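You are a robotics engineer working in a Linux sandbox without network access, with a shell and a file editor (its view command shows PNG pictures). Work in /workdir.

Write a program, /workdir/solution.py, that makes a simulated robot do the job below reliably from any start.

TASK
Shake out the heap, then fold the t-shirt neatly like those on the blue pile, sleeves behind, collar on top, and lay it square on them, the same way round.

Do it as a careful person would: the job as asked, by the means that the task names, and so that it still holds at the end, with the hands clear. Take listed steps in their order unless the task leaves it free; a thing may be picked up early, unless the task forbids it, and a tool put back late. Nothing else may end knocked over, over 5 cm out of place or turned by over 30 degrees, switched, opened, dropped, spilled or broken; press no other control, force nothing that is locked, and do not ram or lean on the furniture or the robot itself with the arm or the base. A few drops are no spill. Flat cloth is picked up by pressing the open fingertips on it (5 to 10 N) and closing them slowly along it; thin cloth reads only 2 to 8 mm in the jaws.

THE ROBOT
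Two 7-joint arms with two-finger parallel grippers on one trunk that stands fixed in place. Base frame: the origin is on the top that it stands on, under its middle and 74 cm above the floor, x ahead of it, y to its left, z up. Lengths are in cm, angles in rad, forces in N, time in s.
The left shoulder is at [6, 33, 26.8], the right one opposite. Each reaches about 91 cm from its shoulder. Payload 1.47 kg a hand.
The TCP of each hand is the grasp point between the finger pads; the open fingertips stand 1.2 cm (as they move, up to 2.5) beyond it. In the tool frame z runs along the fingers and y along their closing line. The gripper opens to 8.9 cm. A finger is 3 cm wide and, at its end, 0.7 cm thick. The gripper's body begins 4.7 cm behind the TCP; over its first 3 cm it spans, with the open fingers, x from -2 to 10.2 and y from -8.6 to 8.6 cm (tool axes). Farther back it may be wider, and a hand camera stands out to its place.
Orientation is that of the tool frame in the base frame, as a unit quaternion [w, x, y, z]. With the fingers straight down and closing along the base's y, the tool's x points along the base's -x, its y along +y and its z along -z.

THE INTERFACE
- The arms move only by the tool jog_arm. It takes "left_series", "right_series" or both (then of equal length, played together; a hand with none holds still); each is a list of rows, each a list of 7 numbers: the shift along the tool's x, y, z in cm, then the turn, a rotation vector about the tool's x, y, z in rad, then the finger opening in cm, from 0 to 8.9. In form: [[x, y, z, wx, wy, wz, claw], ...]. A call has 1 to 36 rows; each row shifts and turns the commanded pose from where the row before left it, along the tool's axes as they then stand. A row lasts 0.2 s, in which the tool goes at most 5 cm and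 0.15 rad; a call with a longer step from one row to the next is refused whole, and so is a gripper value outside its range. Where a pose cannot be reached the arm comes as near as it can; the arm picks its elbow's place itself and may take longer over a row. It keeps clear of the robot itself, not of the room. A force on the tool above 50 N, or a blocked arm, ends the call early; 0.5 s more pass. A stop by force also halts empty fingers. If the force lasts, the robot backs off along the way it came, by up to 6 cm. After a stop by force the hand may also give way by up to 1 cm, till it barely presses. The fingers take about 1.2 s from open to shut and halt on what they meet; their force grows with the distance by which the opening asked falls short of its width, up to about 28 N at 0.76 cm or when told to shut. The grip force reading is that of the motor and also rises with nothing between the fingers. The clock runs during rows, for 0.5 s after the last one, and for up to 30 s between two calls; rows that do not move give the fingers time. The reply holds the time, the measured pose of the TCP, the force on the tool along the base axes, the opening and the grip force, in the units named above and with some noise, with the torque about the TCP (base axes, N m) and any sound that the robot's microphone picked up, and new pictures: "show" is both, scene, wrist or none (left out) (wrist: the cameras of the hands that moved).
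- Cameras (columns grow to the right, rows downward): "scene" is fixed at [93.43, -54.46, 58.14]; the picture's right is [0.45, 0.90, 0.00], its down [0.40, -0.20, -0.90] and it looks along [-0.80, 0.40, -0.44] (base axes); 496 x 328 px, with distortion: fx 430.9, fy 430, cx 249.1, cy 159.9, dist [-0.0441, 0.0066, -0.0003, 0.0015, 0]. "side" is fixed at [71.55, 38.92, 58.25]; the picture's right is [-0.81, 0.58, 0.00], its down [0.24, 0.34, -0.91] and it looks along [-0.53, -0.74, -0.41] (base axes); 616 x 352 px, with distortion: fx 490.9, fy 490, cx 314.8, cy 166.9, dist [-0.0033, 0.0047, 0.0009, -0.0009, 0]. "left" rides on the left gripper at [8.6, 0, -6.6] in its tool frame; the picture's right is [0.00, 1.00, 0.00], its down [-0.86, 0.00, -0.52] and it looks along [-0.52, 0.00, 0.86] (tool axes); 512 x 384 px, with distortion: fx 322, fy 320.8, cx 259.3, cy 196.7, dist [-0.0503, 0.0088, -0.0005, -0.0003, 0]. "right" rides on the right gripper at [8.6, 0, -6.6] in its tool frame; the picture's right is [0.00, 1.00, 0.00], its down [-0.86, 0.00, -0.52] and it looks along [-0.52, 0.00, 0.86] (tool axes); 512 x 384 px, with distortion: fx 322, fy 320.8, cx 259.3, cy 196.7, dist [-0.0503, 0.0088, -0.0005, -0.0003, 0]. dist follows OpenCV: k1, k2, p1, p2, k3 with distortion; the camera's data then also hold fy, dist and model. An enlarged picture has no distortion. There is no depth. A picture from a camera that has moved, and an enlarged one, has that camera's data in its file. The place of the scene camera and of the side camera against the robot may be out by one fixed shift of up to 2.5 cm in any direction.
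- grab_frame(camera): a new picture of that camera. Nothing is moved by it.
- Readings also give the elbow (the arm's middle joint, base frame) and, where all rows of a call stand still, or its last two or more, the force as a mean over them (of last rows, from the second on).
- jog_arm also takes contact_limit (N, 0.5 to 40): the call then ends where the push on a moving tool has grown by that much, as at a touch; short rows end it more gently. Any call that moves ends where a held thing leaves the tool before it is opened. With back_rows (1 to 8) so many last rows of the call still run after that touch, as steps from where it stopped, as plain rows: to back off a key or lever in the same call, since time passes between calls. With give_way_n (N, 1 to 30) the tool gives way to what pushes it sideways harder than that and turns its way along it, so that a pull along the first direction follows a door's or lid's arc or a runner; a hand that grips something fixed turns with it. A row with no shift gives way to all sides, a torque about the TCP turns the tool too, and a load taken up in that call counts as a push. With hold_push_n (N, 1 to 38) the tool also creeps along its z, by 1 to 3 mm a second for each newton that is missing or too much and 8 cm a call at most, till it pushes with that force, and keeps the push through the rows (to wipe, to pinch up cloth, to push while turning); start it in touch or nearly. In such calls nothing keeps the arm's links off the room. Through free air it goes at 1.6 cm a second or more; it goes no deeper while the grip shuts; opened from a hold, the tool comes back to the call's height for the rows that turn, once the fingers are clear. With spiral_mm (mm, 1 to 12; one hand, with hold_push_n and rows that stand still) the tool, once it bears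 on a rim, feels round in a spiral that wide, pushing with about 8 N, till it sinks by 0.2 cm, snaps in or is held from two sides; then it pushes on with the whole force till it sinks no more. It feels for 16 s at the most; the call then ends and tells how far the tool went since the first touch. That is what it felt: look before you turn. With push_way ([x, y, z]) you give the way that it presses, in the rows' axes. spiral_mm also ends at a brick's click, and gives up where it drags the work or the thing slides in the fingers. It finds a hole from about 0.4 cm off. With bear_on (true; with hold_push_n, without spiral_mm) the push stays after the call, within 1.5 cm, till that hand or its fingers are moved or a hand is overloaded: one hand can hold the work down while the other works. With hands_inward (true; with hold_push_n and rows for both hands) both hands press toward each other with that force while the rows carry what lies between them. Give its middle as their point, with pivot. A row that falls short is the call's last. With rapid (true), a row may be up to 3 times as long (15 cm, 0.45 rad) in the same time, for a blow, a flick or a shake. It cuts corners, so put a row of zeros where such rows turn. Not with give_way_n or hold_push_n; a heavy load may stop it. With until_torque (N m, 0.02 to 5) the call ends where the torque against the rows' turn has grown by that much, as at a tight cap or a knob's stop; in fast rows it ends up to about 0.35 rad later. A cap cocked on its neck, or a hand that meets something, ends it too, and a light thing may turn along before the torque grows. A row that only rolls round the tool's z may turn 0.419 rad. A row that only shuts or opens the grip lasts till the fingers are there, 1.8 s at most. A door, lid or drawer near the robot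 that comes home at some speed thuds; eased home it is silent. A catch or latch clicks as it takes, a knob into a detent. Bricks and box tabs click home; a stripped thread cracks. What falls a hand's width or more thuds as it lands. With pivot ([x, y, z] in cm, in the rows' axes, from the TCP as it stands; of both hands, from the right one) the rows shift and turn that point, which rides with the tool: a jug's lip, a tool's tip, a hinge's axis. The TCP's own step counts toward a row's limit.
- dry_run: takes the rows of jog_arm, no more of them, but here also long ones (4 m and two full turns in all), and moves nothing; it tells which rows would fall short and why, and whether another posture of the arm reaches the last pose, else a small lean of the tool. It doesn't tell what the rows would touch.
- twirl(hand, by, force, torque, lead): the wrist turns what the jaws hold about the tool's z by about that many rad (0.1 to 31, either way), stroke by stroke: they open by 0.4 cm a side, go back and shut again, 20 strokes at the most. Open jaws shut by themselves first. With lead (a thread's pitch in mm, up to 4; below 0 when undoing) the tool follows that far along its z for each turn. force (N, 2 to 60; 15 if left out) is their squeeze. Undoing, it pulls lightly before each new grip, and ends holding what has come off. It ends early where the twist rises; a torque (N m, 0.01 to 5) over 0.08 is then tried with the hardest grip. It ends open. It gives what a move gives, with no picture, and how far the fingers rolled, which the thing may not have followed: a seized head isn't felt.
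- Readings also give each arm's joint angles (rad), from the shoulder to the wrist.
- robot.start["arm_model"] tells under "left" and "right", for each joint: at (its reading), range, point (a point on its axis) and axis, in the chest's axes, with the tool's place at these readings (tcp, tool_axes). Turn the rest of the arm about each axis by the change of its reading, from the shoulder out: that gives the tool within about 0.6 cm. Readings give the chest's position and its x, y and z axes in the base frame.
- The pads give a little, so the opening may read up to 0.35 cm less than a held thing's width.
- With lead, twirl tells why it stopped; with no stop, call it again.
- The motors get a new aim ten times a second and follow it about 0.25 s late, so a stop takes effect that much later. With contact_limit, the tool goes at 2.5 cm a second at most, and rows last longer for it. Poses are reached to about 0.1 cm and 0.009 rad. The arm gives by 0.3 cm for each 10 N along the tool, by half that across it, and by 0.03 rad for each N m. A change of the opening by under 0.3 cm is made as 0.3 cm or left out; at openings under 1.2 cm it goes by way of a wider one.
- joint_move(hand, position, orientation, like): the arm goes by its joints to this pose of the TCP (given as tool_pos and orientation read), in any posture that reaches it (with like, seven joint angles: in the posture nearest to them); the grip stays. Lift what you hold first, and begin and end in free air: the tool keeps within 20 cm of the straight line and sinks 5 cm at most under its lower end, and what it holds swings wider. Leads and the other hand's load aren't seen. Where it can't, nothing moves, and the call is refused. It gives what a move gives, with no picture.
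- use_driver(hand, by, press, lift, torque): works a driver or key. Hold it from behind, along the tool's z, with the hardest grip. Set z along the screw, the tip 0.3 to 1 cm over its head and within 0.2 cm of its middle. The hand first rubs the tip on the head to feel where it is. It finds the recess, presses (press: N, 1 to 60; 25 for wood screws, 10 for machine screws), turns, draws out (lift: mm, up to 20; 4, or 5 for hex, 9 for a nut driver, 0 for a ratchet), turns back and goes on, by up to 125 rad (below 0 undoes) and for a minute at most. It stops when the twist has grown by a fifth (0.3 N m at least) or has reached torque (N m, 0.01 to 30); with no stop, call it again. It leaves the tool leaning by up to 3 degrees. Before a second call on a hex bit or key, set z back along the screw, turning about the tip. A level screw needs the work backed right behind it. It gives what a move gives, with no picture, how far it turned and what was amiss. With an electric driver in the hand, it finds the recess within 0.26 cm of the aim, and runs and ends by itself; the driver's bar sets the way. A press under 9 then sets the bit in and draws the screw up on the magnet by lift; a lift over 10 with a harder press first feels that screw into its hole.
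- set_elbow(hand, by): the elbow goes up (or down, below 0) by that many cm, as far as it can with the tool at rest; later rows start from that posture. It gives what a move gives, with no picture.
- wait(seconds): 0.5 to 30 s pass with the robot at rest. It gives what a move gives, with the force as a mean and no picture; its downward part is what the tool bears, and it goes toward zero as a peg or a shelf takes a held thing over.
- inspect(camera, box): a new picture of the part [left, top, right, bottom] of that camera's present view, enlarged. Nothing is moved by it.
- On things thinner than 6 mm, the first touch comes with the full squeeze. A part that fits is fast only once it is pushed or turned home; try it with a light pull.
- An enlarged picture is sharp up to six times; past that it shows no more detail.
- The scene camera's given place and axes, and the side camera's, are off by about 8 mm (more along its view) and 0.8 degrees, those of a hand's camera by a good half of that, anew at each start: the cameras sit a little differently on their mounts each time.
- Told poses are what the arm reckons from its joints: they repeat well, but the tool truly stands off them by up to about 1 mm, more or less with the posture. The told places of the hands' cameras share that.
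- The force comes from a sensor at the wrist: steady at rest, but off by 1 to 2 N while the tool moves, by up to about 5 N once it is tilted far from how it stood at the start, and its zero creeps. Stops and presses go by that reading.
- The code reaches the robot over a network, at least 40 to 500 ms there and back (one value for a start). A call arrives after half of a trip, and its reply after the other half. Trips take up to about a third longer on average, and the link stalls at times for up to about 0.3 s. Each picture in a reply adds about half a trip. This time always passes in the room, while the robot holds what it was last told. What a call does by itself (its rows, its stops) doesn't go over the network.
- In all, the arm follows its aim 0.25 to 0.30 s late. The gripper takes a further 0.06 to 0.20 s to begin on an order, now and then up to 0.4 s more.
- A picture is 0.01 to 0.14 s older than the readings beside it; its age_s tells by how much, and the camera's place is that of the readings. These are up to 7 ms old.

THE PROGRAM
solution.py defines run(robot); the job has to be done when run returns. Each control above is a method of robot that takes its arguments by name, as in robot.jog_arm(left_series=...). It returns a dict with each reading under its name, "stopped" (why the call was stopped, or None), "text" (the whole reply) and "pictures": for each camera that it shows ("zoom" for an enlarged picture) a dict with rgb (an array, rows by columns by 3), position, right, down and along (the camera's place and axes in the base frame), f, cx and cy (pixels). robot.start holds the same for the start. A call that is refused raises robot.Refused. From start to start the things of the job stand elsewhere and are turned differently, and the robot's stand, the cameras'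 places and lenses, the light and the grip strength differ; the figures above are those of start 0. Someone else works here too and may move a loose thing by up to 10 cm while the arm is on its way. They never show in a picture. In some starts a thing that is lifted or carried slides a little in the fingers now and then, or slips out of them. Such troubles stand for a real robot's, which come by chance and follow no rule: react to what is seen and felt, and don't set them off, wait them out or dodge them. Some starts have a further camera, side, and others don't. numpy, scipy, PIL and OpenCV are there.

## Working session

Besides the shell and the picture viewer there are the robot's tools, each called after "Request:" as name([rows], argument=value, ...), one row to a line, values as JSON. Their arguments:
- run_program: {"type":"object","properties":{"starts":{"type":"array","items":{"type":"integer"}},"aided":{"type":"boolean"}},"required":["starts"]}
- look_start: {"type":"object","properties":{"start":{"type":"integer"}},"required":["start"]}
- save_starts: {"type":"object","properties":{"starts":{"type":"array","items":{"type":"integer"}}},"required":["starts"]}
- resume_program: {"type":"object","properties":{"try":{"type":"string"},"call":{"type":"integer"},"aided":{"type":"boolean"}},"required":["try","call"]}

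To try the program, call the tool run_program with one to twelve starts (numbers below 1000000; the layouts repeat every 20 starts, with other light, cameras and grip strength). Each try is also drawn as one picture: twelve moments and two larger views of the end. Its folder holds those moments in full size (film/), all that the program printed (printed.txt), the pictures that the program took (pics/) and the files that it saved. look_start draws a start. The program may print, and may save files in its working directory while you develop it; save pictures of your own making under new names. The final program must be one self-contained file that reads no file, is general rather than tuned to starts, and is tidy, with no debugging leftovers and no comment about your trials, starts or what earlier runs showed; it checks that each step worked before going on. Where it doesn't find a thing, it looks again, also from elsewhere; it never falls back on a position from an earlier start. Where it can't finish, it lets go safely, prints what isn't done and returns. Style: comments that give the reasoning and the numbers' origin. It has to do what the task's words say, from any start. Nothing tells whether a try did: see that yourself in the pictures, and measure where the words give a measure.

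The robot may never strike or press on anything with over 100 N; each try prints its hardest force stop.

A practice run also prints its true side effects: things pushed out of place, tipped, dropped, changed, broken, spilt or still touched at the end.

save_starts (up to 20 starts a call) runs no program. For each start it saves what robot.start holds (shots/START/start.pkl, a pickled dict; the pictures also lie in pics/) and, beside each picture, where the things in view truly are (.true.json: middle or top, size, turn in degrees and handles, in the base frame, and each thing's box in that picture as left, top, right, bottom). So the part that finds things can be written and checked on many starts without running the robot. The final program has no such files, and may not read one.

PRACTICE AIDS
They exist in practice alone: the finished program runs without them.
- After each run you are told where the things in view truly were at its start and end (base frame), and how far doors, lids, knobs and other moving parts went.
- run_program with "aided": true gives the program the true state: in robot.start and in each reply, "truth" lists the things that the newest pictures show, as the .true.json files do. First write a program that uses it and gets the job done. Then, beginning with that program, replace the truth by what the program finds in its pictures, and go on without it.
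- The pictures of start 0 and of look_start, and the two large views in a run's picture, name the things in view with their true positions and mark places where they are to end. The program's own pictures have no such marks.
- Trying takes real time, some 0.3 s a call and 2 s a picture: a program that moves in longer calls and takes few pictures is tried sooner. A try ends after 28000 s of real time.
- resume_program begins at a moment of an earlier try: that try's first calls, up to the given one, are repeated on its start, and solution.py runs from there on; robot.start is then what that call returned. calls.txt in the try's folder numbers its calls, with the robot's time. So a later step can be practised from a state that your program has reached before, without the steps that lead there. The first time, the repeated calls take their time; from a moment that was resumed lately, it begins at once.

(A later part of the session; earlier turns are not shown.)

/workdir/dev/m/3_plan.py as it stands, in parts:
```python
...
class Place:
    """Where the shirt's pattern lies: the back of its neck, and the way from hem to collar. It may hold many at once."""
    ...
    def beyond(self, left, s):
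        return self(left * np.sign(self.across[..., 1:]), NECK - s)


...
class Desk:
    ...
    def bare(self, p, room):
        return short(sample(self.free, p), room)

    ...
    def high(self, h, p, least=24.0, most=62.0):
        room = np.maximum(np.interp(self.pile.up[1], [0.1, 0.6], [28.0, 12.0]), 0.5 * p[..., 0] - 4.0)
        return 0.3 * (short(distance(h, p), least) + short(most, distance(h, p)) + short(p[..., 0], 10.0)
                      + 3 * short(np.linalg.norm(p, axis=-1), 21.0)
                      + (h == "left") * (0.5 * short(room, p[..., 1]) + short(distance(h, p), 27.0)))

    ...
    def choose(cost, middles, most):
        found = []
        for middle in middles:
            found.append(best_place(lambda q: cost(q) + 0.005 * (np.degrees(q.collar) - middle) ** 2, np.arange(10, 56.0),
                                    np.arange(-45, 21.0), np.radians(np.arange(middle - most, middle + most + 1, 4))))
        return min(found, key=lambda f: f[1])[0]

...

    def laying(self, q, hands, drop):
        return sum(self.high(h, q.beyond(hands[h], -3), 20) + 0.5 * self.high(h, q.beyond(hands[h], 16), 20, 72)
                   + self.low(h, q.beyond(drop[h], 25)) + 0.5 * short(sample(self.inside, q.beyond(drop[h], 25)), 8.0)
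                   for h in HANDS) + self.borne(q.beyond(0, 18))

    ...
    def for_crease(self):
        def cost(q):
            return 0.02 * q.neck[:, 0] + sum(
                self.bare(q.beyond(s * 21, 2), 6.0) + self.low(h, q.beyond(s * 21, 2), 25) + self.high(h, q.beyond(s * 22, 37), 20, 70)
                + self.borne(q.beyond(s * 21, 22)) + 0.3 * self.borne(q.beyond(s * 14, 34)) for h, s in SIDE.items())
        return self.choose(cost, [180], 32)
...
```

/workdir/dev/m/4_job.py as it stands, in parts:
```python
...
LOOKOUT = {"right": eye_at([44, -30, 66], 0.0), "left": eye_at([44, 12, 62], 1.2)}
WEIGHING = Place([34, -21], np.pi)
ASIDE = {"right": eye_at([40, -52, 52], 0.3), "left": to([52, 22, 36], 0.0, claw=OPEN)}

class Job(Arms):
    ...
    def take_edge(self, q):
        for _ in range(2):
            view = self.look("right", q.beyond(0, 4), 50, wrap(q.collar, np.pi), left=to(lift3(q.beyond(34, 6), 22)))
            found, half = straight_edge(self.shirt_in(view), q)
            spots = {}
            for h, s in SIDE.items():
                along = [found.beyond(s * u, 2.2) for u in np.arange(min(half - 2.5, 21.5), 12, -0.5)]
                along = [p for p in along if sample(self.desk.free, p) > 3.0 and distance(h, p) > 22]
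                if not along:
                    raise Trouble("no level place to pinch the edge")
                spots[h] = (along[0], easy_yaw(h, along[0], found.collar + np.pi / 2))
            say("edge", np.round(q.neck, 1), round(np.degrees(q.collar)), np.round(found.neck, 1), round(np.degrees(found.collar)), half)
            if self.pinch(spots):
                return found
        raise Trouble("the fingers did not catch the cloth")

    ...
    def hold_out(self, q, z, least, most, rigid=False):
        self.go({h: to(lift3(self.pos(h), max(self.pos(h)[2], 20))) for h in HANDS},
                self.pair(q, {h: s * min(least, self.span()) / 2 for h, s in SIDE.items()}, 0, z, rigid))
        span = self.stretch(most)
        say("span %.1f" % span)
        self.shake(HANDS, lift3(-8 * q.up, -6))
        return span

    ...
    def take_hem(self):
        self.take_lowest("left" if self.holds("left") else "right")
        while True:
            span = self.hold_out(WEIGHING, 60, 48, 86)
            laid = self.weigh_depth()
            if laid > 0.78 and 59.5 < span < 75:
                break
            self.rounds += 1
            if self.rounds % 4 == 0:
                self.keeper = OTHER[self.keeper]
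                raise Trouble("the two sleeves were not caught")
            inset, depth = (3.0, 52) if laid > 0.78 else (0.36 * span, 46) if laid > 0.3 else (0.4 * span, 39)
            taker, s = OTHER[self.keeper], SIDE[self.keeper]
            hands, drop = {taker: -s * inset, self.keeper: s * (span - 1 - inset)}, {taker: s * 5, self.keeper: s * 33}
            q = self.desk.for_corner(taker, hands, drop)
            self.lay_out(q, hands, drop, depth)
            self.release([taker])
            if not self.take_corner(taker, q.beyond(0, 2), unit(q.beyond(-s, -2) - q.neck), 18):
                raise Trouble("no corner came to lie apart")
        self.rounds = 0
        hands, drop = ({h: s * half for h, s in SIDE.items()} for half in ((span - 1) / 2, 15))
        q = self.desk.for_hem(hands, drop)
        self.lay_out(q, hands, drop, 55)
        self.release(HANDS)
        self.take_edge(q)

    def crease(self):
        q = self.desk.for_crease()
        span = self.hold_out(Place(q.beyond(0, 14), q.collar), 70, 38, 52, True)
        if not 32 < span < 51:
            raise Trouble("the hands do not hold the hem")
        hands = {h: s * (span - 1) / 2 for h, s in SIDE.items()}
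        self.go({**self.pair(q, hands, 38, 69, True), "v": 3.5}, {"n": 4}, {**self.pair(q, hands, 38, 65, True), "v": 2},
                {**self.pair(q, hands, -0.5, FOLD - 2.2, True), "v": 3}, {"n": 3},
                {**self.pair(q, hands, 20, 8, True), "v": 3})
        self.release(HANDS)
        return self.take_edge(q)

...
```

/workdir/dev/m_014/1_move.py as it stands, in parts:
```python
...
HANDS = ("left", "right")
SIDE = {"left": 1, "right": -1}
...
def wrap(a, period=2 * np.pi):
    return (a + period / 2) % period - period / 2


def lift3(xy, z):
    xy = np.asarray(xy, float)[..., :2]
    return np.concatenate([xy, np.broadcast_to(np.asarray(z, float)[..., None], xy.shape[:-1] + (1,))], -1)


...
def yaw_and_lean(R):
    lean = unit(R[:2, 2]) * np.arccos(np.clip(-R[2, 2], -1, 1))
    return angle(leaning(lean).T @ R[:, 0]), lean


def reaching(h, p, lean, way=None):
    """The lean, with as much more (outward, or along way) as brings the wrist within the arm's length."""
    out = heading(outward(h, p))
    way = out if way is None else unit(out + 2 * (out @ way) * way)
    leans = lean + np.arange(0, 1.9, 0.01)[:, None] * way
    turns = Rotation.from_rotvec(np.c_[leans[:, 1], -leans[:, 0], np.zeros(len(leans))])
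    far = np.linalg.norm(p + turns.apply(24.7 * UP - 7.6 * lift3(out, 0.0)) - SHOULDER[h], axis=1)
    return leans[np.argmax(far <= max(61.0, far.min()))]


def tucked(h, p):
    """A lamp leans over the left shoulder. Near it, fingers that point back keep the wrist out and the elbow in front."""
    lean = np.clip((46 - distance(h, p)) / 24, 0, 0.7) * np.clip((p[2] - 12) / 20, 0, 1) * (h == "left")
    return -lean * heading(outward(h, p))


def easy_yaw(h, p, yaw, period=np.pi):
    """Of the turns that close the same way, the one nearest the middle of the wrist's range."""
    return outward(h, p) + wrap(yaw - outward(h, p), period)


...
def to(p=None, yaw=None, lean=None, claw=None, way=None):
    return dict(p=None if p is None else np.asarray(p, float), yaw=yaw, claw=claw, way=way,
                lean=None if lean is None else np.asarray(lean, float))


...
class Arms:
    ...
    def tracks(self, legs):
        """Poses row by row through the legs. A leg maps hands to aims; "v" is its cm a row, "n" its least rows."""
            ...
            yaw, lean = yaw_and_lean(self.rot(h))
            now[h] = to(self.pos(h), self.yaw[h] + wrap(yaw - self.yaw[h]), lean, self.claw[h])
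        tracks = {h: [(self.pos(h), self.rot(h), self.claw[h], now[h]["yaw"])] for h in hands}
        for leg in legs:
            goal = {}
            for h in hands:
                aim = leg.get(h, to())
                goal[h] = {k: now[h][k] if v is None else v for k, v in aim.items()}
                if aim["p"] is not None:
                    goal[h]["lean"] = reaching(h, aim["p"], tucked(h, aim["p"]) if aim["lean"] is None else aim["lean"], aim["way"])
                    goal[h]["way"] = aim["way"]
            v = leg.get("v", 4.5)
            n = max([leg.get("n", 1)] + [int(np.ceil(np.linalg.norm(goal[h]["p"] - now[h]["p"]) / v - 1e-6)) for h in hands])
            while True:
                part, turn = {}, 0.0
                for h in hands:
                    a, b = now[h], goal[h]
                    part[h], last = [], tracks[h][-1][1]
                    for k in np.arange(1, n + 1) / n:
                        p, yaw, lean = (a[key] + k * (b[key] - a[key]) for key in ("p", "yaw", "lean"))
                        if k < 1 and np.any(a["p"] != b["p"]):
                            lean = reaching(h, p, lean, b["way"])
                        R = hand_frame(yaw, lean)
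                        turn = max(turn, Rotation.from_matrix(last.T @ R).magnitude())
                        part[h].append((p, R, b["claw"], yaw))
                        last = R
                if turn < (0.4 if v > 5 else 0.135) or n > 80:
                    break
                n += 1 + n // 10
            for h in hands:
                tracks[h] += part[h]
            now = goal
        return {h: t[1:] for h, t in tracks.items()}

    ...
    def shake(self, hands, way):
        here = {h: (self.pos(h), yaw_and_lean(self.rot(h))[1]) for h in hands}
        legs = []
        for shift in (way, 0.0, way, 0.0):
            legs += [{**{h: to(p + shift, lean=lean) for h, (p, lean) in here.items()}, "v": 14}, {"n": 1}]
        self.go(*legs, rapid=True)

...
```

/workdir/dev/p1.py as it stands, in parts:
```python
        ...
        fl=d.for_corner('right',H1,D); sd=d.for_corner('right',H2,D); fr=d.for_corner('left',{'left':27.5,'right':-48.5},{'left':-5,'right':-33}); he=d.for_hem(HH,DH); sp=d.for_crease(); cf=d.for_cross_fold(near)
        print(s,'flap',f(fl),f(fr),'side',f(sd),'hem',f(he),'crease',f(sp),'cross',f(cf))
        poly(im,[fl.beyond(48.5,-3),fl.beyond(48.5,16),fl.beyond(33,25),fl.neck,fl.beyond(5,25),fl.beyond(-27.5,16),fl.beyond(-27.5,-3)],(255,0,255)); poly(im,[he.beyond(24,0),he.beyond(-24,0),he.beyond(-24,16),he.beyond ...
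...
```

```bash
cd /workdir/dev; python3 - <<'E'
p='m/1_move.py'; s=open(p).read()
a=s.index("                if aim[\"p\"] is not None:\n"); b=s.index("            v = leg.get")
s=s[:a]+'''                goal[h]["free"] = aim["p"] is not None and aim["lean"] is None
                if goal[h]["free"]:
                    goal[h]["lean"] = tucked(h, aim["p"])
'''+s[b:]
s=s.replace('''                        p, yaw, lean = (a[key] + k * (b[key] - a[key]) for key in ("p", "yaw", "lean"))
                        if k < 1 and np.any(a["p"] != b["p"]):
                            lean = reaching(h, p, lean, b["way"])
''','''                        p, yaw = (a[key] + k * (b[key] - a[key]) for key in ("p", "yaw"))
                        lean = a["lean"] + (k * (2 - k) if b["free"] else k) * (b["lean"] - a["lean"])
                        if np.any(a["p"] != b["p"]):
                            lean = reaching(h, p, lean, b["way"])
''')
s=s.replace('''                tracks[h] += part[h]
            now = goal''','''                tracks[h] += part[h]
                now[h] = to(goal[h]["p"], goal[h]["yaw"], yaw_and_lean(part[h][-1][1])[1], goal[h]["claw"])''')
s=s.replace("np.arange(0, 1.9, 0.01)[:, None] * way","np.arange(0, 2.4, 0.01)[:, None] * way")
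open(p,'w').write(s)
p='m/3_plan.py'; s=open(p).read()
s=s.replace('''    def laying(self''','''    def for_weighing(self):
        def cost(q):
            return sum(self.high(h, q.beyond(s * 38, 0), 28, 46) + 0.3 * self.bare(q.beyond(s * 13, 0), 8.0) for h, s in SIDE.items())
        return self.choose(cost, [180], 16)

    def laying(self''')
s=s.replace("+ self.high(h, q.beyond(s * 22, 37), 20, 70)\n","\n                + sum(self.high(h, q.beyond(s * 22, out), 20, 70) for out in (0, 18, 37))\n")
open(p,'w').write(s)
p='m/4_job.py'; s=open(p).read()
s=s.replace("WEIGHING = Place([34, -21], np.pi)\n","").replace("self.hold_out(WEIGHING, 60, 48, 86)","self.hold_out(self.desk.for_weighing(), 54, 48, 86)")
s=s.replace("self.shake(HANDS, lift3(-8 * q.up, -6))","self.shake(HANDS, lift3(8 * q.up, 5))")
s=s.replace("left=to(lift3(q.beyond(34, 6), 22)))","left=dict(ASIDE[\"left\"], yaw=-np.pi / 2))")
s=s.replace("Place(q.beyond(0, 14), q.collar), 70","Place(q.beyond(0, 20), q.collar), 69")
s=s.replace("spots[h] = (along[0], easy_yaw(h, along[0], found.collar + np.pi / 2))","spots[h] = (along[0], wrap(found.collar, np.pi) - SIDE[h] * np.pi / 2)")
open(p,'w').write(s)
p='p1.py'; s=open(p).read()
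s=s.replace("print(s,'flap'","print(s,'w',f(d.for_weighing()),'flap'")
open(p,'w').write(s)
E
./mk tail.py; python3 p1.py 0 9 14 17 1 5 8 12 | cut -c1-180; python3 mock2.py 0 14 1 8 2>&1 | cut -c1-170
```

```text
0 w ([21, -31], 180) flap ([40, -26], -20) ([39, -15], 8) side ([38, -27], -28) hem ([24, -17], 192) crease ([26, -10], 188) cross ([21, 0], 150)
9 w ([21, -33], 180) flap ([43, -28], -20) ([22, -8], 164) side ([42, -29], -24) hem ([24, -19], 188) crease ([29, -10], 180) cross ([23, -1], 146)
14 w ([21, -30], 180) flap ([34, -36], 192) ([21, -11], 168) side ([46, -31], -20) hem ([25, -20], 184) crease ([29, -16], 180) cross ([25, 0], 150)
17 w ([21, -32], 180) flap ([41, -26], -20) ([21, -6], 164) side ([38, -28], -28) hem ([24, -17], 192) crease ([26, -10], 188) cross ([23, -1], 146)
1 w ([31, -19], 180) flap ([49, -22], 0) ([52, 1], 4) side ([51, -25], 0) hem ([53, -13], 8) crease ([28, -13], 184) cross ([21, -6], 191)
5 w ([30, -20], 180) flap ([49, -22], 0) ([55, 0], 0) side ([52, -26], 0) hem ([55, -14], 0) crease ([29, -14], 180) cross ([24, -6], 200)
8 w ([31, -19], 180) flap ([46, -21], -4) ([28, 1], 172) side ([46, -26], -12) hem ([50, -12], 12) crease ([24, -13], 192) cross ([18, -5], 184)
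12 w ([31, -19], 180) flap ([49, -22], 0) ([35, 0], 180) side ([52, -26], 0) hem ([31, -13], 176) crease ([29, -13], 180) cross ([21, 3], 161)
0
   23 take_hem/hold_out/shake ik 0.0 0.0 pan 117 gap 31 pole 13 dq 0.09 j7 1.1 [21 -1 54] [ 21 -59  54]
   24 take_hem/weigh_depth ik 0.0 0.0 pan 14 gap 30 pole 19 dq 0.26 j7 0.9 [21 -1 22] [ 21 -59  22]
   26 take_hem/lay_out ik 0.0 0.0 pan 14 gap 24 pole 17 dq 0.17 j7 1.5 [31 14 13] [ 18 -11  13]
   32 take_hem/hold_out ik 0.0 0.0 pan 14 gap 26 pole 15 dq 0.19 j7 1.5 [ 21 -10  54] [ 21 -50  54]
   36 take_hem/weigh_depth ik 0.0 0.0 pan 13 gap 37 pole 22 dq 0.26 j7 1.0 [21  9 22] [ 21 -69  22]
   38 take_hem/lay_out ik 0.0 0.0 pan 13 gap 24 pole 16 dq 0.15 j7 1.0 [29 14 14] [ 18 -15  14]
   48 take_hem/weigh_depth ik 0.0 0.0 pan 13 gap 32 pole 21 dq 0.26 j7 1.0 [21  3 22] [ 21 -63  22]
   50 take_hem/lay_out ik 0.0 0.0 pan 14 gap 24 pole 14 dq 0.17 j7 1.0 [45  3 13] [ 52 -26  13]
   53 take_hem/take_edge/pinch ik 0.0 0.0 pan 14 gap 28 pole 20 dq 0.17 j7 1.5 [21  4  7] [ 30 -38   7]
   56 crease/hold_out ik 0.0 0.0 pan 14 gap 27 pole 21 dq 0.29 j7 1.8 [43 12 69] [ 48 -26  69]
   57 crease/hold_out/stretch ik 0.0 0.0 pan 15 gap 28 pole 29 dq 0.06 j7 1.6 [43 15 69] [ 49 -30  69]
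   59 crease ik 0.0 0.0 pan 14 gap 30 pole 25 dq 0.14 j7 1.6 [29 13 22] [ 35 -31  22]
   63 crease/take_edge/pinch ik 0.0 0.0 pan 13 gap 26 pole 20 dq 0.19 j7 1.4 [25 11  7] [ 31 -31   7]
   66 cross_fold ik 0.0 0.0 pan 13 gap 28 pole 26 dq 0.25 j7 1.6 [33 12 42] [ 39 -29  42]
   calls 81 t 273
14
   33 take_hem/weigh_depth ik 0.0 0.0 pan 14 gap 30 pole 20 dq 0.26 j7 0.8 [22 -1 22] [ 22 -59  22]
   35 take_hem/lay_out ik 0.0 0.0 pan 16 gap 20 pole 22 dq 0.24 j7 1.2 [34  9 13] [ 24 -18  13]
   41 take_hem/hold_out ik 0.0 0.0 pan 16 gap 27 pole 16 dq 0.16 j7 1.1 [ 22 -10  54] [ 22 -50  54]
   45 take_hem/weigh_depth ik 0.0 0.0 pan 13 gap 37 pole 23 dq 0.27 j7 0.7 [22  9 22] [ 22 -69  22]
   47 take_hem/lay_out ik 0.0 0.0 pan 16 gap 22 pole 23 dq 0.16 j7 0.7 [52  2 13] [ 57 -25  13]
   56 take_hem/weigh_depth ik 0.0 0.0 pan 13 gap 33 pole 22 dq 0.26 j7 0.9 [22  3 22] [ 22 -63  22]
   61 take_hem/take_edge/pinch ik 0.0 0.0 pan 16 gap 29 pole 22 dq 0.16 j7 1.7 [25  1  7] [ 28 -41   7]
   calls 89 t 295
1
   77 lay_on_pile ik 0.0 0.0 pan 49 gap 14 pole 24 dq 0.19 j7 0.8 [60  9 24] [34 10 24]
   calls 79 t 265
8
   2 survey ik 0.0 0 pan 13 gap 51 pole 29 dq 0.15 j7 1.7 [35 29 12] [ 40 -30  56]
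   38 take_hem/lay_out ik 0.0 0.0 pan 12 gap 19 pole 24 dq 0.18 j7 1.1 [23 14 13] [ 21 -14  13]
   76 lay_on_pile ik 0.0 0.0 pan 29 gap 13 pole 21 dq 0.21 j7 1.1 [52 20 57] [26 20 57]
   77 lay_on_pile ik 0.0 0.0 pan 26 gap 13 pole 17 dq 0.21 j7 1.1 [52 14  6] [26 14  6]
   calls 80 t 268
```

```bash
cd /workdir/dev; ls; wc -l m/*.py tail.py; cat m/1_move.py
```

```text
acts.py
armk.py
base.py
dbg.py
e1.py
e2.py
e3.py
e4.py
e5.py
e6.py
e7.py
e8.py
h1.py
ids.py
kin.py
m
m_014
main.py
maps.py
mk
mock.py
mock2.py
old
p1.py
p2.py
pv.py
see.py
sn.py
t1.py
t10.py
t2.py
t20.py
t21.py
t3.py
t4.py
t5.py
t6.py
t7.py
t8.py
t9.py
tail.py
  220 m/1_move.py
  109 m/2_see.py
  169 m/3_plan.py
  336 m/4_job.py
   32 tail.py
  866 total
import numpy as np
import cv2
from scipy import ndimage
from scipy.spatial.transform import Rotation

HANDS = ("left", "right")
SIDE = {"left": 1, "right": -1}
OTHER = {"left": "right", "right": "left"}
SHOULDER = {"left": np.array([6.0, 33.0, 26.8]), "right": np.array([6.0, -33.0, 26.8])}
ELBOW_UP = [0.3, -0.2, 0.0, 1.6, 0.0, 1.3, 0.0]
UP = np.array([0.0, 0.0, 1.0])
OPEN = 8.9
CAM_AT = np.array([8.6, 0.0, -6.6])
CAM_TILT = np.arctan2(0.52, 0.86)


class Trouble(Exception):
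    """A step did not work; the job goes back to an earlier one."""


def say(*words):
    print(*words)


def unit(v):
    v = np.asarray(v, float)
    return v / (np.linalg.norm(v) + 1e-12)


def heading(a):
    return np.stack([np.cos(a), np.sin(a)], -1)


def angle(v):
    return float(np.arctan2(v[1], v[0]))


def wrap(a, period=2 * np.pi):
    return (a + period / 2) % period - period / 2


def lift3(xy, z):
    xy = np.asarray(xy, float)[..., :2]
    return np.concatenate([xy, np.broadcast_to(np.asarray(z, float)[..., None], xy.shape[:-1] + (1,))], -1)


def distance(h, p):
    return np.linalg.norm(np.asarray(p, float)[..., :2] - SHOULDER[h][:2], axis=-1)


def outward(h, p):
    return angle(np.asarray(p, float)[:2] - SHOULDER[h][:2])


def leaning(lean):
    return Rotation.from_rotvec([lean[1], -lean[0], 0.0]).as_matrix()


def hand_frame(yaw, lean):
    """Fingers down with the camera on the side yaw, then raised toward the level vector lean by its length."""
    c, s = np.cos(yaw), np.sin(yaw)
    return leaning(lean) @ np.array([[c, s, 0], [s, -c, 0], [0, 0, -1.0]])


def yaw_and_lean(R):
    lean = unit(R[:2, 2]) * np.arccos(np.clip(-R[2, 2], -1, 1))
    return angle(leaning(lean).T @ R[:, 0]), lean


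def reaching(h, p, lean, way=None):
    """The lean, with as much more (outward, or along way) as brings the wrist within the arm's length."""
    out = heading(outward(h, p))
    way = out if way is None else unit(out + 2 * (out @ way) * way)
    leans = lean + np.arange(0, 2.4, 0.01)[:, None] * way
    turns = Rotation.from_rotvec(np.c_[leans[:, 1], -leans[:, 0], np.zeros(len(leans))])
    far = np.linalg.norm(p + turns.apply(24.7 * UP - 7.6 * lift3(out, 0.0)) - SHOULDER[h], axis=1)
    return leans[np.argmax(far <= max(61.0, far.min()))]


def tucked(h, p):
    """A lamp leans over the left shoulder. Near it, fingers that point back keep the wrist out and the elbow in front."""
    lean = np.clip((46 - distance(h, p)) / 24, 0, 0.7) * np.clip((p[2] - 12) / 20, 0, 1) * (h == "left")
    return -lean * heading(outward(h, p))


def easy_yaw(h, p, yaw, period=np.pi):
    """Of the turns that close the same way, the one nearest the middle of the wrist's range."""
    return outward(h, p) + wrap(yaw - outward(h, p), period)


def tip_reach(opening):
    return 1.2 + np.sqrt(5.5 ** 2 - (3.55 - (OPEN - opening) / 2) ** 2) - 4.2


def to(p=None, yaw=None, lean=None, claw=None, way=None):
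    return dict(p=None if p is None else np.asarray(p, float), yaw=yaw, claw=claw, way=way,
                lean=None if lean is None else np.asarray(lean, float))


def eye_at(eye, yaw, back=0.0):
    lean = (CAM_TILT - back) * heading(yaw)
    return to(np.asarray(eye, float) - hand_frame(yaw, lean) @ CAM_AT, yaw, lean, OPEN)


class Arms:
    def __init__(self, robot):
        self.robot = robot
        self.last = robot.start
        self.claw = {h: 0.0 if self.last[h + "_opening"] < 2.0 else min(OPEN, self.last[h + "_opening"]) for h in HANDS}
        self.yaw = {h: easy_yaw(h, self.pos(h), yaw_and_lean(self.rot(h))[0], 2 * np.pi) for h in HANDS}

    def pos(self, h):
        return np.array(self.last[h + "_tool_pos"], float)

    def rot(self, h):
        w, x, y, z = self.last[h + "_orientation"]
        return Rotation.from_quat([x, y, z, w]).as_matrix()

    def span(self):
        return float(np.linalg.norm(self.pos("left") - self.pos("right")))

    def holds(self, h):
        return self.claw[h] == 0.0 and self.last[h + "_opening"] > 0.1

    def tracks(self, legs):
        """Poses row by row through the legs. A leg maps hands to aims; "v" is its cm a row, "n" its least rows."""
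        hands = [h for h in HANDS if any(h in leg for leg in legs)]
        now = {}
        for h in hands:
            yaw, lean = yaw_and_lean(self.rot(h))
            now[h] = to(self.pos(h), self.yaw[h] + wrap(yaw - self.yaw[h]), lean, self.claw[h])
        tracks = {h: [(self.pos(h), self.rot(h), self.claw[h], now[h]["yaw"])] for h in hands}
        for leg in legs:
            goal = {}
            for h in hands:
                aim = leg.get(h, to())
                goal[h] = {k: now[h][k] if v is None else v for k, v in aim.items()}
                goal[h]["free"] = aim["p"] is not None and aim["lean"] is None
                if goal[h]["free"]:
                    goal[h]["lean"] = tucked(h, aim["p"])
            v = leg.get("v", 4.5)
            n = max([leg.get("n", 1)] + [int(np.ceil(np.linalg.norm(goal[h]["p"] - now[h]["p"]) / v - 1e-6)) for h in hands])
            while True:
                part, turn = {}, 0.0
                for h in hands:
                    a, b = now[h], goal[h]
                    part[h], last = [], tracks[h][-1][1]
                    for k in np.arange(1, n + 1) / n:
                        p, yaw = (a[key] + k * (b[key] - a[key]) for key in ("p", "yaw"))
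                        lean = a["lean"] + (k * (2 - k) if b["free"] else k) * (b["lean"] - a["lean"])
                        if np.any(a["p"] != b["p"]):
                            lean = reaching(h, p, lean, b["way"])
                        R = hand_frame(yaw, lean)
                        turn = max(turn, Rotation.from_matrix(last.T @ R).magnitude())
                        part[h].append((p, R, b["claw"], yaw))
                        last = R
                if turn < (0.4 if v > 5 else 0.135) or n > 80:
                    break
                n += 1 + n // 10
            for h in hands:
                tracks[h] += part[h]
                now[h] = to(goal[h]["p"], goal[h]["yaw"], yaw_and_lean(part[h][-1][1])[1], goal[h]["claw"])
        return {h: t[1:] for h, t in tracks.items()}

    def go(self, *legs, **how):
        """Plays the legs. True if a contact_limit ended them."""
        tracks = self.tracks(legs)
        held = [h for h in HANDS if self.holds(h)]
        most = 3 if how.get("rapid") else 1
        for i in range(0, len(next(iter(tracks.values()))), 36):
            series = {}
            for h, track in tracks.items():
                p, R, rows = self.pos(h), self.rot(h), []
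                for p1, R1, self.claw[h], self.yaw[h] in track[i:i + 36]:
                    shift, turn = R.T @ (p1 - p), Rotation.from_matrix(R.T @ R1).as_rotvec()
                    shift = shift / max(1, np.linalg.norm(shift) / (4.98 * most))
                    turn = turn / max(1, np.linalg.norm(turn) / (0.149 * most))
                    rows.append([*shift, *turn, self.claw[h]])
                    p, R = p + R @ shift, R @ Rotation.from_rotvec(turn).as_matrix()
                series[h + "_series"] = np.round(rows, 4).tolist()
            self.last = self.robot.jog_arm(**series, **how)
            why = self.last["stopped"] or ""
            if why:
                for h in tracks:
                    self.yaw[h] = easy_yaw(h, self.pos(h), yaw_and_lean(self.rot(h))[0], 2 * np.pi)
            if "left the tool" in why or any(self.claw[h] == 0.0 and not self.holds(h) for h in held):
                raise Trouble("the cloth slipped out of the fingers")
            if "as much as was asked" in why:
                return True
            if why:
                raise Trouble(why)
        for h, track in tracks.items():
            if "hold_push_n" not in how and np.linalg.norm(track[-1][0] - self.pos(h)) > 3.0:
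                raise Trouble("the %s arm fell short of its aim" % h)
        return False

    def swing(self, h, aim):
        x, y, z, w = Rotation.from_matrix(hand_frame(aim["yaw"], aim["lean"])).as_quat()
        self.last = self.robot.joint_move(hand=h, position=aim["p"].tolist(),
                                          orientation=[float(w), float(x), float(y), float(z)], like=ELBOW_UP)
        self.yaw[h] = aim["yaw"]

    def snap(self, h):
        return self.robot.grab_frame(camera=h)["pictures"][h]

    def stretch(self, most, force=2.7):
        d = unit(self.pos("left") - self.pos("right")) * (most - self.span()) / 2
        self.go({**{h: to(self.pos(h) + SIDE[h] * d) for h in HANDS}, "v": 0.5}, contact_limit=force)
        return self.span()

    def shake(self, hands, way):
        here = {h: (self.pos(h), yaw_and_lean(self.rot(h))[1]) for h in hands}
        legs = []
        for shift in (way, 0.0, way, 0.0):
            legs += [{**{h: to(p + shift, lean=lean) for h, (p, lean) in here.items()}, "v": 14}, {"n": 1}]
        self.go(*legs, rapid=True)

    def release(self, hands):
        self.go({h: to(claw=4.0) for h in hands},
                {**{h: to(self.pos(h) + max(4.0, min(12.0, 60 - self.pos(h)[2])) * UP) for h in hands}, "v": 3.5})
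```

```bash
cd /workdir/dev; cat m/2_see.py
```

```text
PX = 4.0
ORIGIN = np.array([-20.0, -70.0])
GRID = np.stack(np.meshgrid(ORIGIN[0] + np.arange(460) / PX, ORIGIN[1] + np.arange(560) / PX), -1)


def project(pic, P):
    d = np.asarray(P, float) - pic["position"]
    depth = np.maximum(d @ pic["along"], 1e-3)
    x, y = np.clip(d @ pic["right"] / depth, -1.6, 1.6), np.clip(d @ pic["down"] / depth, -1.6, 1.6)
    k1, k2, p1, p2, k3 = pic.get("dist", np.zeros(5))
    r2 = x * x + y * y
    g = 1 + r2 * (k1 + r2 * (k2 + r2 * k3))
    return np.stack([pic["cx"] + pic["f"] * (x * g + 2 * p1 * x * y + p2 * (r2 + 2 * x * x)),
                     pic["cy"] + pic.get("fy", pic["f"]) * (y * g + p1 * (r2 + 2 * y * y) + 2 * p2 * x * y)], -1)


def disc(radius):
    n = 2 * int(round(radius * PX)) + 1
    return cv2.getStructuringElement(cv2.MORPH_ELLIPSE, (n, n))


def opened(mask, radius):
    return cv2.morphologyEx(mask.astype(np.uint8), cv2.MORPH_OPEN, disc(radius)) > 0


def grown(mask, radius):
    return cv2.dilate(mask.astype(np.uint8), disc(radius)) > 0


def depth_in(mask):
    """Signed distance to the mask's border in cm, positive inside."""
    m = mask.astype(np.uint8)
    return (cv2.distanceTransform(m, cv2.DIST_L2, 5) - cv2.distanceTransform(1 - m, cv2.DIST_L2, 5)) / PX


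def sample(field, xy):
    ij = (np.asarray(xy, float)[..., :2] - ORIGIN) * PX
    values = ndimage.map_coordinates(field.astype(np.float32), ij.reshape(-1, 2).T[::-1], order=1, mode="nearest")
    return values.reshape(ij.shape[:-1])


def blobs(mask, least=20.0):
    n, lab, stats, _ = cv2.connectedComponentsWithStats(mask.astype(np.uint8))
    order = sorted(range(1, n), key=lambda i: -stats[i, 4])
    return [ndimage.binary_fill_holes(lab == i) for i in order if stats[i, 4] >= least * PX * PX]


def outline(mask):
    found, _ = cv2.findContours(mask.astype(np.uint8), cv2.RETR_EXTERNAL, cv2.CHAIN_APPROX_NONE)
    return max(found, key=cv2.contourArea)[:, 0] / PX + ORIGIN


def hull(points):
    mask = np.zeros(GRID.shape[:2], np.uint8)
    corners = cv2.convexHull(np.asarray(points, np.float32))[:, 0]
    cv2.fillPoly(mask, [np.round((corners - ORIGIN) * PX * 16).astype(np.int32)], 1, shift=4)
    return mask > 0


class TopView:
    """A hand camera's picture redrawn as seen straight from above, for things at height z."""

    def __init__(self, pic, z):
        self.pic, self.z = pic, z
        rgb = pic["rgb"]
        c = cv2.GaussianBlur(rgb.astype(np.float32), (0, 0), 0.7)
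        clear = np.ones(rgb.shape[:2], np.uint8)
        for side in (1, -1):
            box = np.array([(x, side * y, z) for x in (-1.5, 1.5) for y in (4.45, 7.0) for z in (-3.5, 1.2)]) - CAM_AT
            ahead = box @ [-np.sin(CAM_TILT), 0, np.cos(CAM_TILT)]
            below = box @ [-np.cos(CAM_TILT), 0, -np.sin(CAM_TILT)]
            finger = np.c_[pic["cx"] + pic["f"] * box[:, 1] / ahead, pic["cy"] + pic["f"] * below / ahead]
            cv2.fillConvexPoly(clear, cv2.convexHull(finger.astype(np.int32)), 0)
        clear = cv2.erode(clear, np.ones((29, 29), np.uint8))
        uv = project(pic, lift3(GRID, z)).astype(np.float32)
        self.rgb, self.tint, clear = (cv2.remap(im, uv[..., 0], uv[..., 1], cv2.INTER_LINEAR) for im in
                                      (rgb, (c[..., 2] - c[..., 0]) / (c.sum(-1) + 30), clear.astype(np.float32)))
        self.seen = clear > 0.99
        self.blue = (self.tint > 0.11) & self.seen

    def shown_at(self, xy, z):
        """Where a point at another height appears in this view."""
        eye = self.pic["position"]
        return eye[:2] + (xy - eye[:2]) * (eye[2] - self.z) / (eye[2] - z)


def table_top(views):
    """The table: pale and colourless, or covered with blue cloth, where the floor is brown."""
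    pale = np.any([v.seen & ((v.tint > -0.085) & (v.rgb.max(-1) > 110) | v.blue) for v in views], 0)
    floor = np.any([v.seen & (v.tint < -0.11) for v in views], 0)
    tops = blobs(opened(pale & ~floor, 1.5), 1000)
    if not tops:
        raise Trouble("the table is not in view")
    return hull(outline(tops[0]))


def tip_way(mask, tip):
    return unit(tip - GRID[mask & (np.linalg.norm(GRID - tip, axis=-1) < 6)].mean(0))


def tips(mask):
    """The points of the outline that stick out of the cloth's bulk, the farthest first."""
    bulk = opened(mask, min(6.0, 0.7 * depth_in(mask).max()))
    edge = outline(mask)
    out = -sample(depth_in(bulk), edge)
    peaks = np.flatnonzero(out == ndimage.maximum_filter1d(out, int(12 * PX), mode="wrap"))
    return edge[peaks[np.argsort(-out[peaks])]]
```

```bash
cd /workdir/dev; cat m/3_plan.py; cat tail.py; cat mk; cat ../lg 2>/dev/null || cat lg
```

```text
NECK = 64.0
FOLD = 29.8
HALF = 14.2
FOLDED_TOP = [(0, 64.4), (4, 64.8), (7.3, 66.2), (9, 65.0), (11, 64.3), (14, 63.4), (17, 62.3), (20, 61.1)]


def top_edge(shape, half):
    u = np.arange(-half, half + 0.1, 0.5)
    return np.c_[u, np.interp(np.abs(u), *np.transpose(shape))]


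def edge(a, b):
    return np.linspace(a, b, int(np.hypot(*np.subtract(a, b))) + 1)


PILE = np.vstack([top_edge(FOLDED_TOP, 13.0), edge((13.85, 62), (13.85, 32)), edge((12, 30.8), (-12, 30.8)),
                  edge((-13.85, 32), (-13.85, 62))])


class Place:
    """Where the shirt's pattern lies: the back of its neck, and the way from hem to collar. It may hold many at once."""

    def __init__(self, neck, collar):
        self.neck, self.collar = np.asarray(neck, float), collar
        self.up = heading(collar)
        self.across = heading(collar - np.pi / 2)

    def __call__(self, u, v):
        return self.neck + u * self.across + (v - NECK) * self.up

    def of(self, points):
        return np.array([self(u, v) for u, v in points])

    def beyond(self, left, s):
        return self(left * np.sign(self.across[..., 1:]), NECK - s)


def best_place(cost, xs, ys, collars):
    x, y, a = np.meshgrid(xs, ys, collars, indexing="ij")
    places = Place(np.c_[x.ravel(), y.ravel()], a.ravel())
    costs = cost(places)
    i = np.argmin(costs)
    return Place(places.neck[i], places.collar[i]), float(costs[i])


def fit(mask, unsure, points, guess, play=10.0, turn=0.3):
    """The place near guess at which the pattern's points lie best on the mask's border, and their mean miss."""
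    miss = np.where(unsure, 0.7, np.minimum(np.abs(depth_in(mask)), 2.0))
    steps = np.linspace(-1, 1, 21)
    for scale in (1.0, 0.15):
        guess, cost = best_place(lambda q: sample(miss, q.of(points)).mean(0), guess.neck[0] + scale * play * steps,
                                 guess.neck[1] + scale * play * steps, guess.collar + scale * turn * steps)
    return guess, cost


def straight_edge(cloth, q):
    """The straight edge of the cloth near q, as a place at its middle, and its half length."""
    u, s = np.arange(-32, 32.1, 0.5), np.arange(-12, 14, 0.1)
    covered = sample(cloth, q(u[:, None, None], NECK - s[:, None])) > 0.5
    begins = np.where(covered.any(1), s[covered.argmax(1)], 99.0)
    lines = [(a, b) for a in s[5::2] for b in np.arange(-0.25, 0.25, 0.01)]
    a, b = min(lines, key=lambda line: np.minimum(np.abs(begins - line[0] - line[1] * u), 1.0).sum())
    on_line = u[np.abs(begins - a - b * u) < 1.0]
    if len(on_line) < 50:
        raise Trouble("the cloth does not lie with a straight edge")
    middle = (on_line[0] + on_line[-1]) / 2
    return Place(q(middle, NECK - a - b * middle), q.collar - np.arctan(b)), (on_line[-1] - on_line[0]) / 2


def short(have, want):
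    return np.maximum(want - have, 0.0) ** 2


class Desk:
    """The table and the pile on it, and the best place on it for each step."""

    def __init__(self, table, pile, top):
        stands = np.linalg.norm(GRID, axis=-1) < 5.5
        for h in HANDS:
            stands |= distance(h, GRID) < 7.0
        self.table, self.pile, self.top = table, pile, top
        self.inside = depth_in(table)
        self.off_stands = -depth_in(stands)
        self.off_pile = -depth_in(hull(pile.of(PILE)))
        self.free = np.minimum(np.minimum(self.off_pile, self.inside + 0.5), self.off_stands - 3.0)
        self.level = np.maximum(self.free, -self.off_pile)

    def floor(self, p, margin=0.0):
        return self.top if sample(self.off_pile, p) < margin else 0.0

    def pile_in(self, view):
        rim = self.pile.of(PILE)
        return grown(hull(np.vstack([view.shown_at(rim, 0.0), view.shown_at(rim, self.top)])), 1.5)

    def bare(self, p, room):
        return short(sample(self.free, p), room)

    def borne(self, p):
        return 0.3 * short(sample(self.inside, p), 0.0) + short(sample(self.off_stands, p), 2.0)

    @staticmethod
    def low(h, p, least=24.0, most=67.0):
        return (short(distance(h, p), least) + short(most, distance(h, p))
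                + short(np.linalg.norm(p, axis=-1), 22.0) + short(p[..., 0], 16.0))

    def high(self, h, p, least=24.0, most=62.0):
        room = np.maximum(np.interp(self.pile.up[1], [0.1, 0.6], [28.0, 12.0]), 0.5 * p[..., 0] - 4.0)
        return 0.3 * (short(distance(h, p), least) + short(most, distance(h, p)) + short(p[..., 0], 10.0)
                      + 3 * short(np.linalg.norm(p, axis=-1), 21.0)
                      + (h == "left") * (0.5 * short(room, p[..., 1]) + short(distance(h, p), 27.0)))

    @staticmethod
    def choose(cost, middles, most):
        found = []
        for middle in middles:
            found.append(best_place(lambda q: cost(q) + 0.005 * (np.degrees(q.collar) - middle) ** 2, np.arange(10, 56.0),
                                    np.arange(-45, 21.0), np.radians(np.arange(middle - most, middle + most + 1, 4))))
        return min(found, key=lambda f: f[1])[0]

    def for_tip(self, holder):
        def cost(q):
            return (self.bare(q.neck, 16.0) + self.bare(q.beyond(0, 14), 8.0) + self.borne(q.beyond(0, 30))
                    + self.low(OTHER[holder], q.neck, 30, 58) + short(q.neck[:, 0], 32.0)
                    + self.high(holder, q.beyond(0, -4), 28, 56) + self.high(holder, q.beyond(0, 28), 30))
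        return self.choose(cost, [180 + 90 * SIDE[holder]], 32)

    def for_weighing(self):
        def cost(q):
            return sum(self.high(h, q.beyond(s * 38, 0), 28, 46) + 0.3 * self.bare(q.beyond(s * 13, 0), 8.0) for h, s in SIDE.items())
        return self.choose(cost, [180], 16)

    def laying(self, q, hands, drop):
        return sum(self.high(h, q.beyond(hands[h], -3), 20) + 0.5 * self.high(h, q.beyond(hands[h], 16), 20, 72)
                   + self.low(h, q.beyond(drop[h], 25)) + 0.5 * short(sample(self.inside, q.beyond(drop[h], 25)), 8.0)
                   for h in HANDS) + self.borne(q.beyond(0, 18))

    def for_corner(self, taker, hands, drop):
        def cost(q):
            return (self.bare(q.neck, 12.0) + self.bare(q.beyond(0, 8), 10.0) + short(sample(self.off_pile, q.neck), 14.0)
                    + self.low(taker, q.neck, 28, 60) + self.laying(q, hands, drop))
        return self.choose(cost, [0, 180], 40)

    def for_hem(self, hands, drop):
        def cost(q):
            return self.laying(q, hands, drop) + self.bare(q.neck, 10.0) + sum(
                3 * self.bare(q.beyond(s * 21, 2), 6.0) + self.low(h, q.beyond(s * 21, 2), 24) + self.borne(q.beyond(s * 21, 16))
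                for h, s in SIDE.items())
        return self.choose(cost, [0, 180], 24)

    def for_crease(self):
        def cost(q):
            return 0.02 * q.neck[:, 0] + sum(
                self.bare(q.beyond(s * 21, 2), 6.0) + self.low(h, q.beyond(s * 21, 2), 25) 
                + sum(self.high(h, q.beyond(s * 22, out), 20, 70) for out in (0, 18, 37))
                + self.borne(q.beyond(s * 21, 22)) + 0.3 * self.borne(q.beyond(s * 14, 34)) for h, s in SIDE.items())
        return self.choose(cost, [180], 32)

    def for_cross_fold(self, near):
        def cost(q):
            a, b = q(-HALF, 56), q(-HALF, FOLD + 2)
            c = self.bare(a, 8.0) + self.bare(b, 8.0) + self.low(near, a, 26) + self.low(OTHER[near], b, 26)
            c = c + self.bare(q(-20, FOLD), 3.0) + self.bare(q(0, FOLD), 3.0) + self.bare(q(14, 63), 3.0) + self.borne(q(0, 68))
            for h, s in SIDE.items():
                c = c + 0.4 * self.high(h, q(s * 21, 66), 20) + self.low(h, q(s * 21, FOLD - 3), 24, 70)
                c = c + self.borne(q(s * 24, 60)) + self.borne(q(s * 24, FOLD)) + 0.3 * self.borne(q(s * 33, 52))
            return c
        return self.choose(cost, [np.clip(np.degrees(self.pile.collar) % 360, 150, 210)], 20)


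import time, traceback
_w0 = time.time(); _job = [None]
def say(*a):
    j = _job[0]; r = j.last
    with open("log.txt", "a") as f:
        print("[t %.1f w %.0f]" % (r["t"], time.time() - _w0), *a, "|", *["%s %s o%.2f" % (h[0], np.round(j.pos(h)).astype(int).tolist(), r[h + "_opening"]) for h in HANDS], file=f)
def _snap(self, h):
    r = self.robot.grab_frame(camera=h); self.shots = getattr(self, "shots", 0) + 1
    for t in r.get("truth", []):
        if t["name"] == "blue t-shirt":
            say("T", h[0], t["own_corners"], t["neck"], t["lies_open"], t["top_z"])
    return r["pictures"][h]
Arms.snap = _snap
def _traced(name):
    f = getattr(Job, name)
    def g(self, *a, **k):
        out = f(self, *a, **k)
        say("-", name, out if isinstance(out, bool) else "")
        if name in SCENE: self.robot.grab_frame(camera="scene")
        return out
    setattr(Job, name, g)
SCENE = ("hold_out", "lay_on_pile", "check")
for _n in ("pinch", "hang", "hold_out", "take_hem", "crease", "cross_fold", "lay_on_pile", "check"):
    _traced(_n)
def run(robot):
    _job[0] = j = Job(robot)
    try:
        j.work()
    except Exception:
        say("CRASH", traceback.format_exc()[-600:])
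#!/bin/bash
cd /workdir/dev; cat m/*.py > main.py; cat main.py "$@" > ../solution.py
#!/bin/bash
# lg RUN STARTS... : compact log (T=1 keeps truth lines)
r=$1; shift
for s in "$@"; do echo == $s; sed -E 's/^\[t ([0-9]+)\.[0-9] w [0-9]+\] /\1 /; s/, /,/g; s/\[ +/[/g; s/ +/ /g' /workdir/runs/${r}_start$s/log.txt | ( [ -n "$T" ] && cat || grep -v '^[0-9]* T ' ) | ( [ -n "$P" ] && cat || sed -E '/Starting|CRASH/!s/ \|.*//' ) | cut -c1-${W:-200} | ( [ -n "$T$P" ] && cat || ( tr '\n' ';' ; echo ) ); done
```

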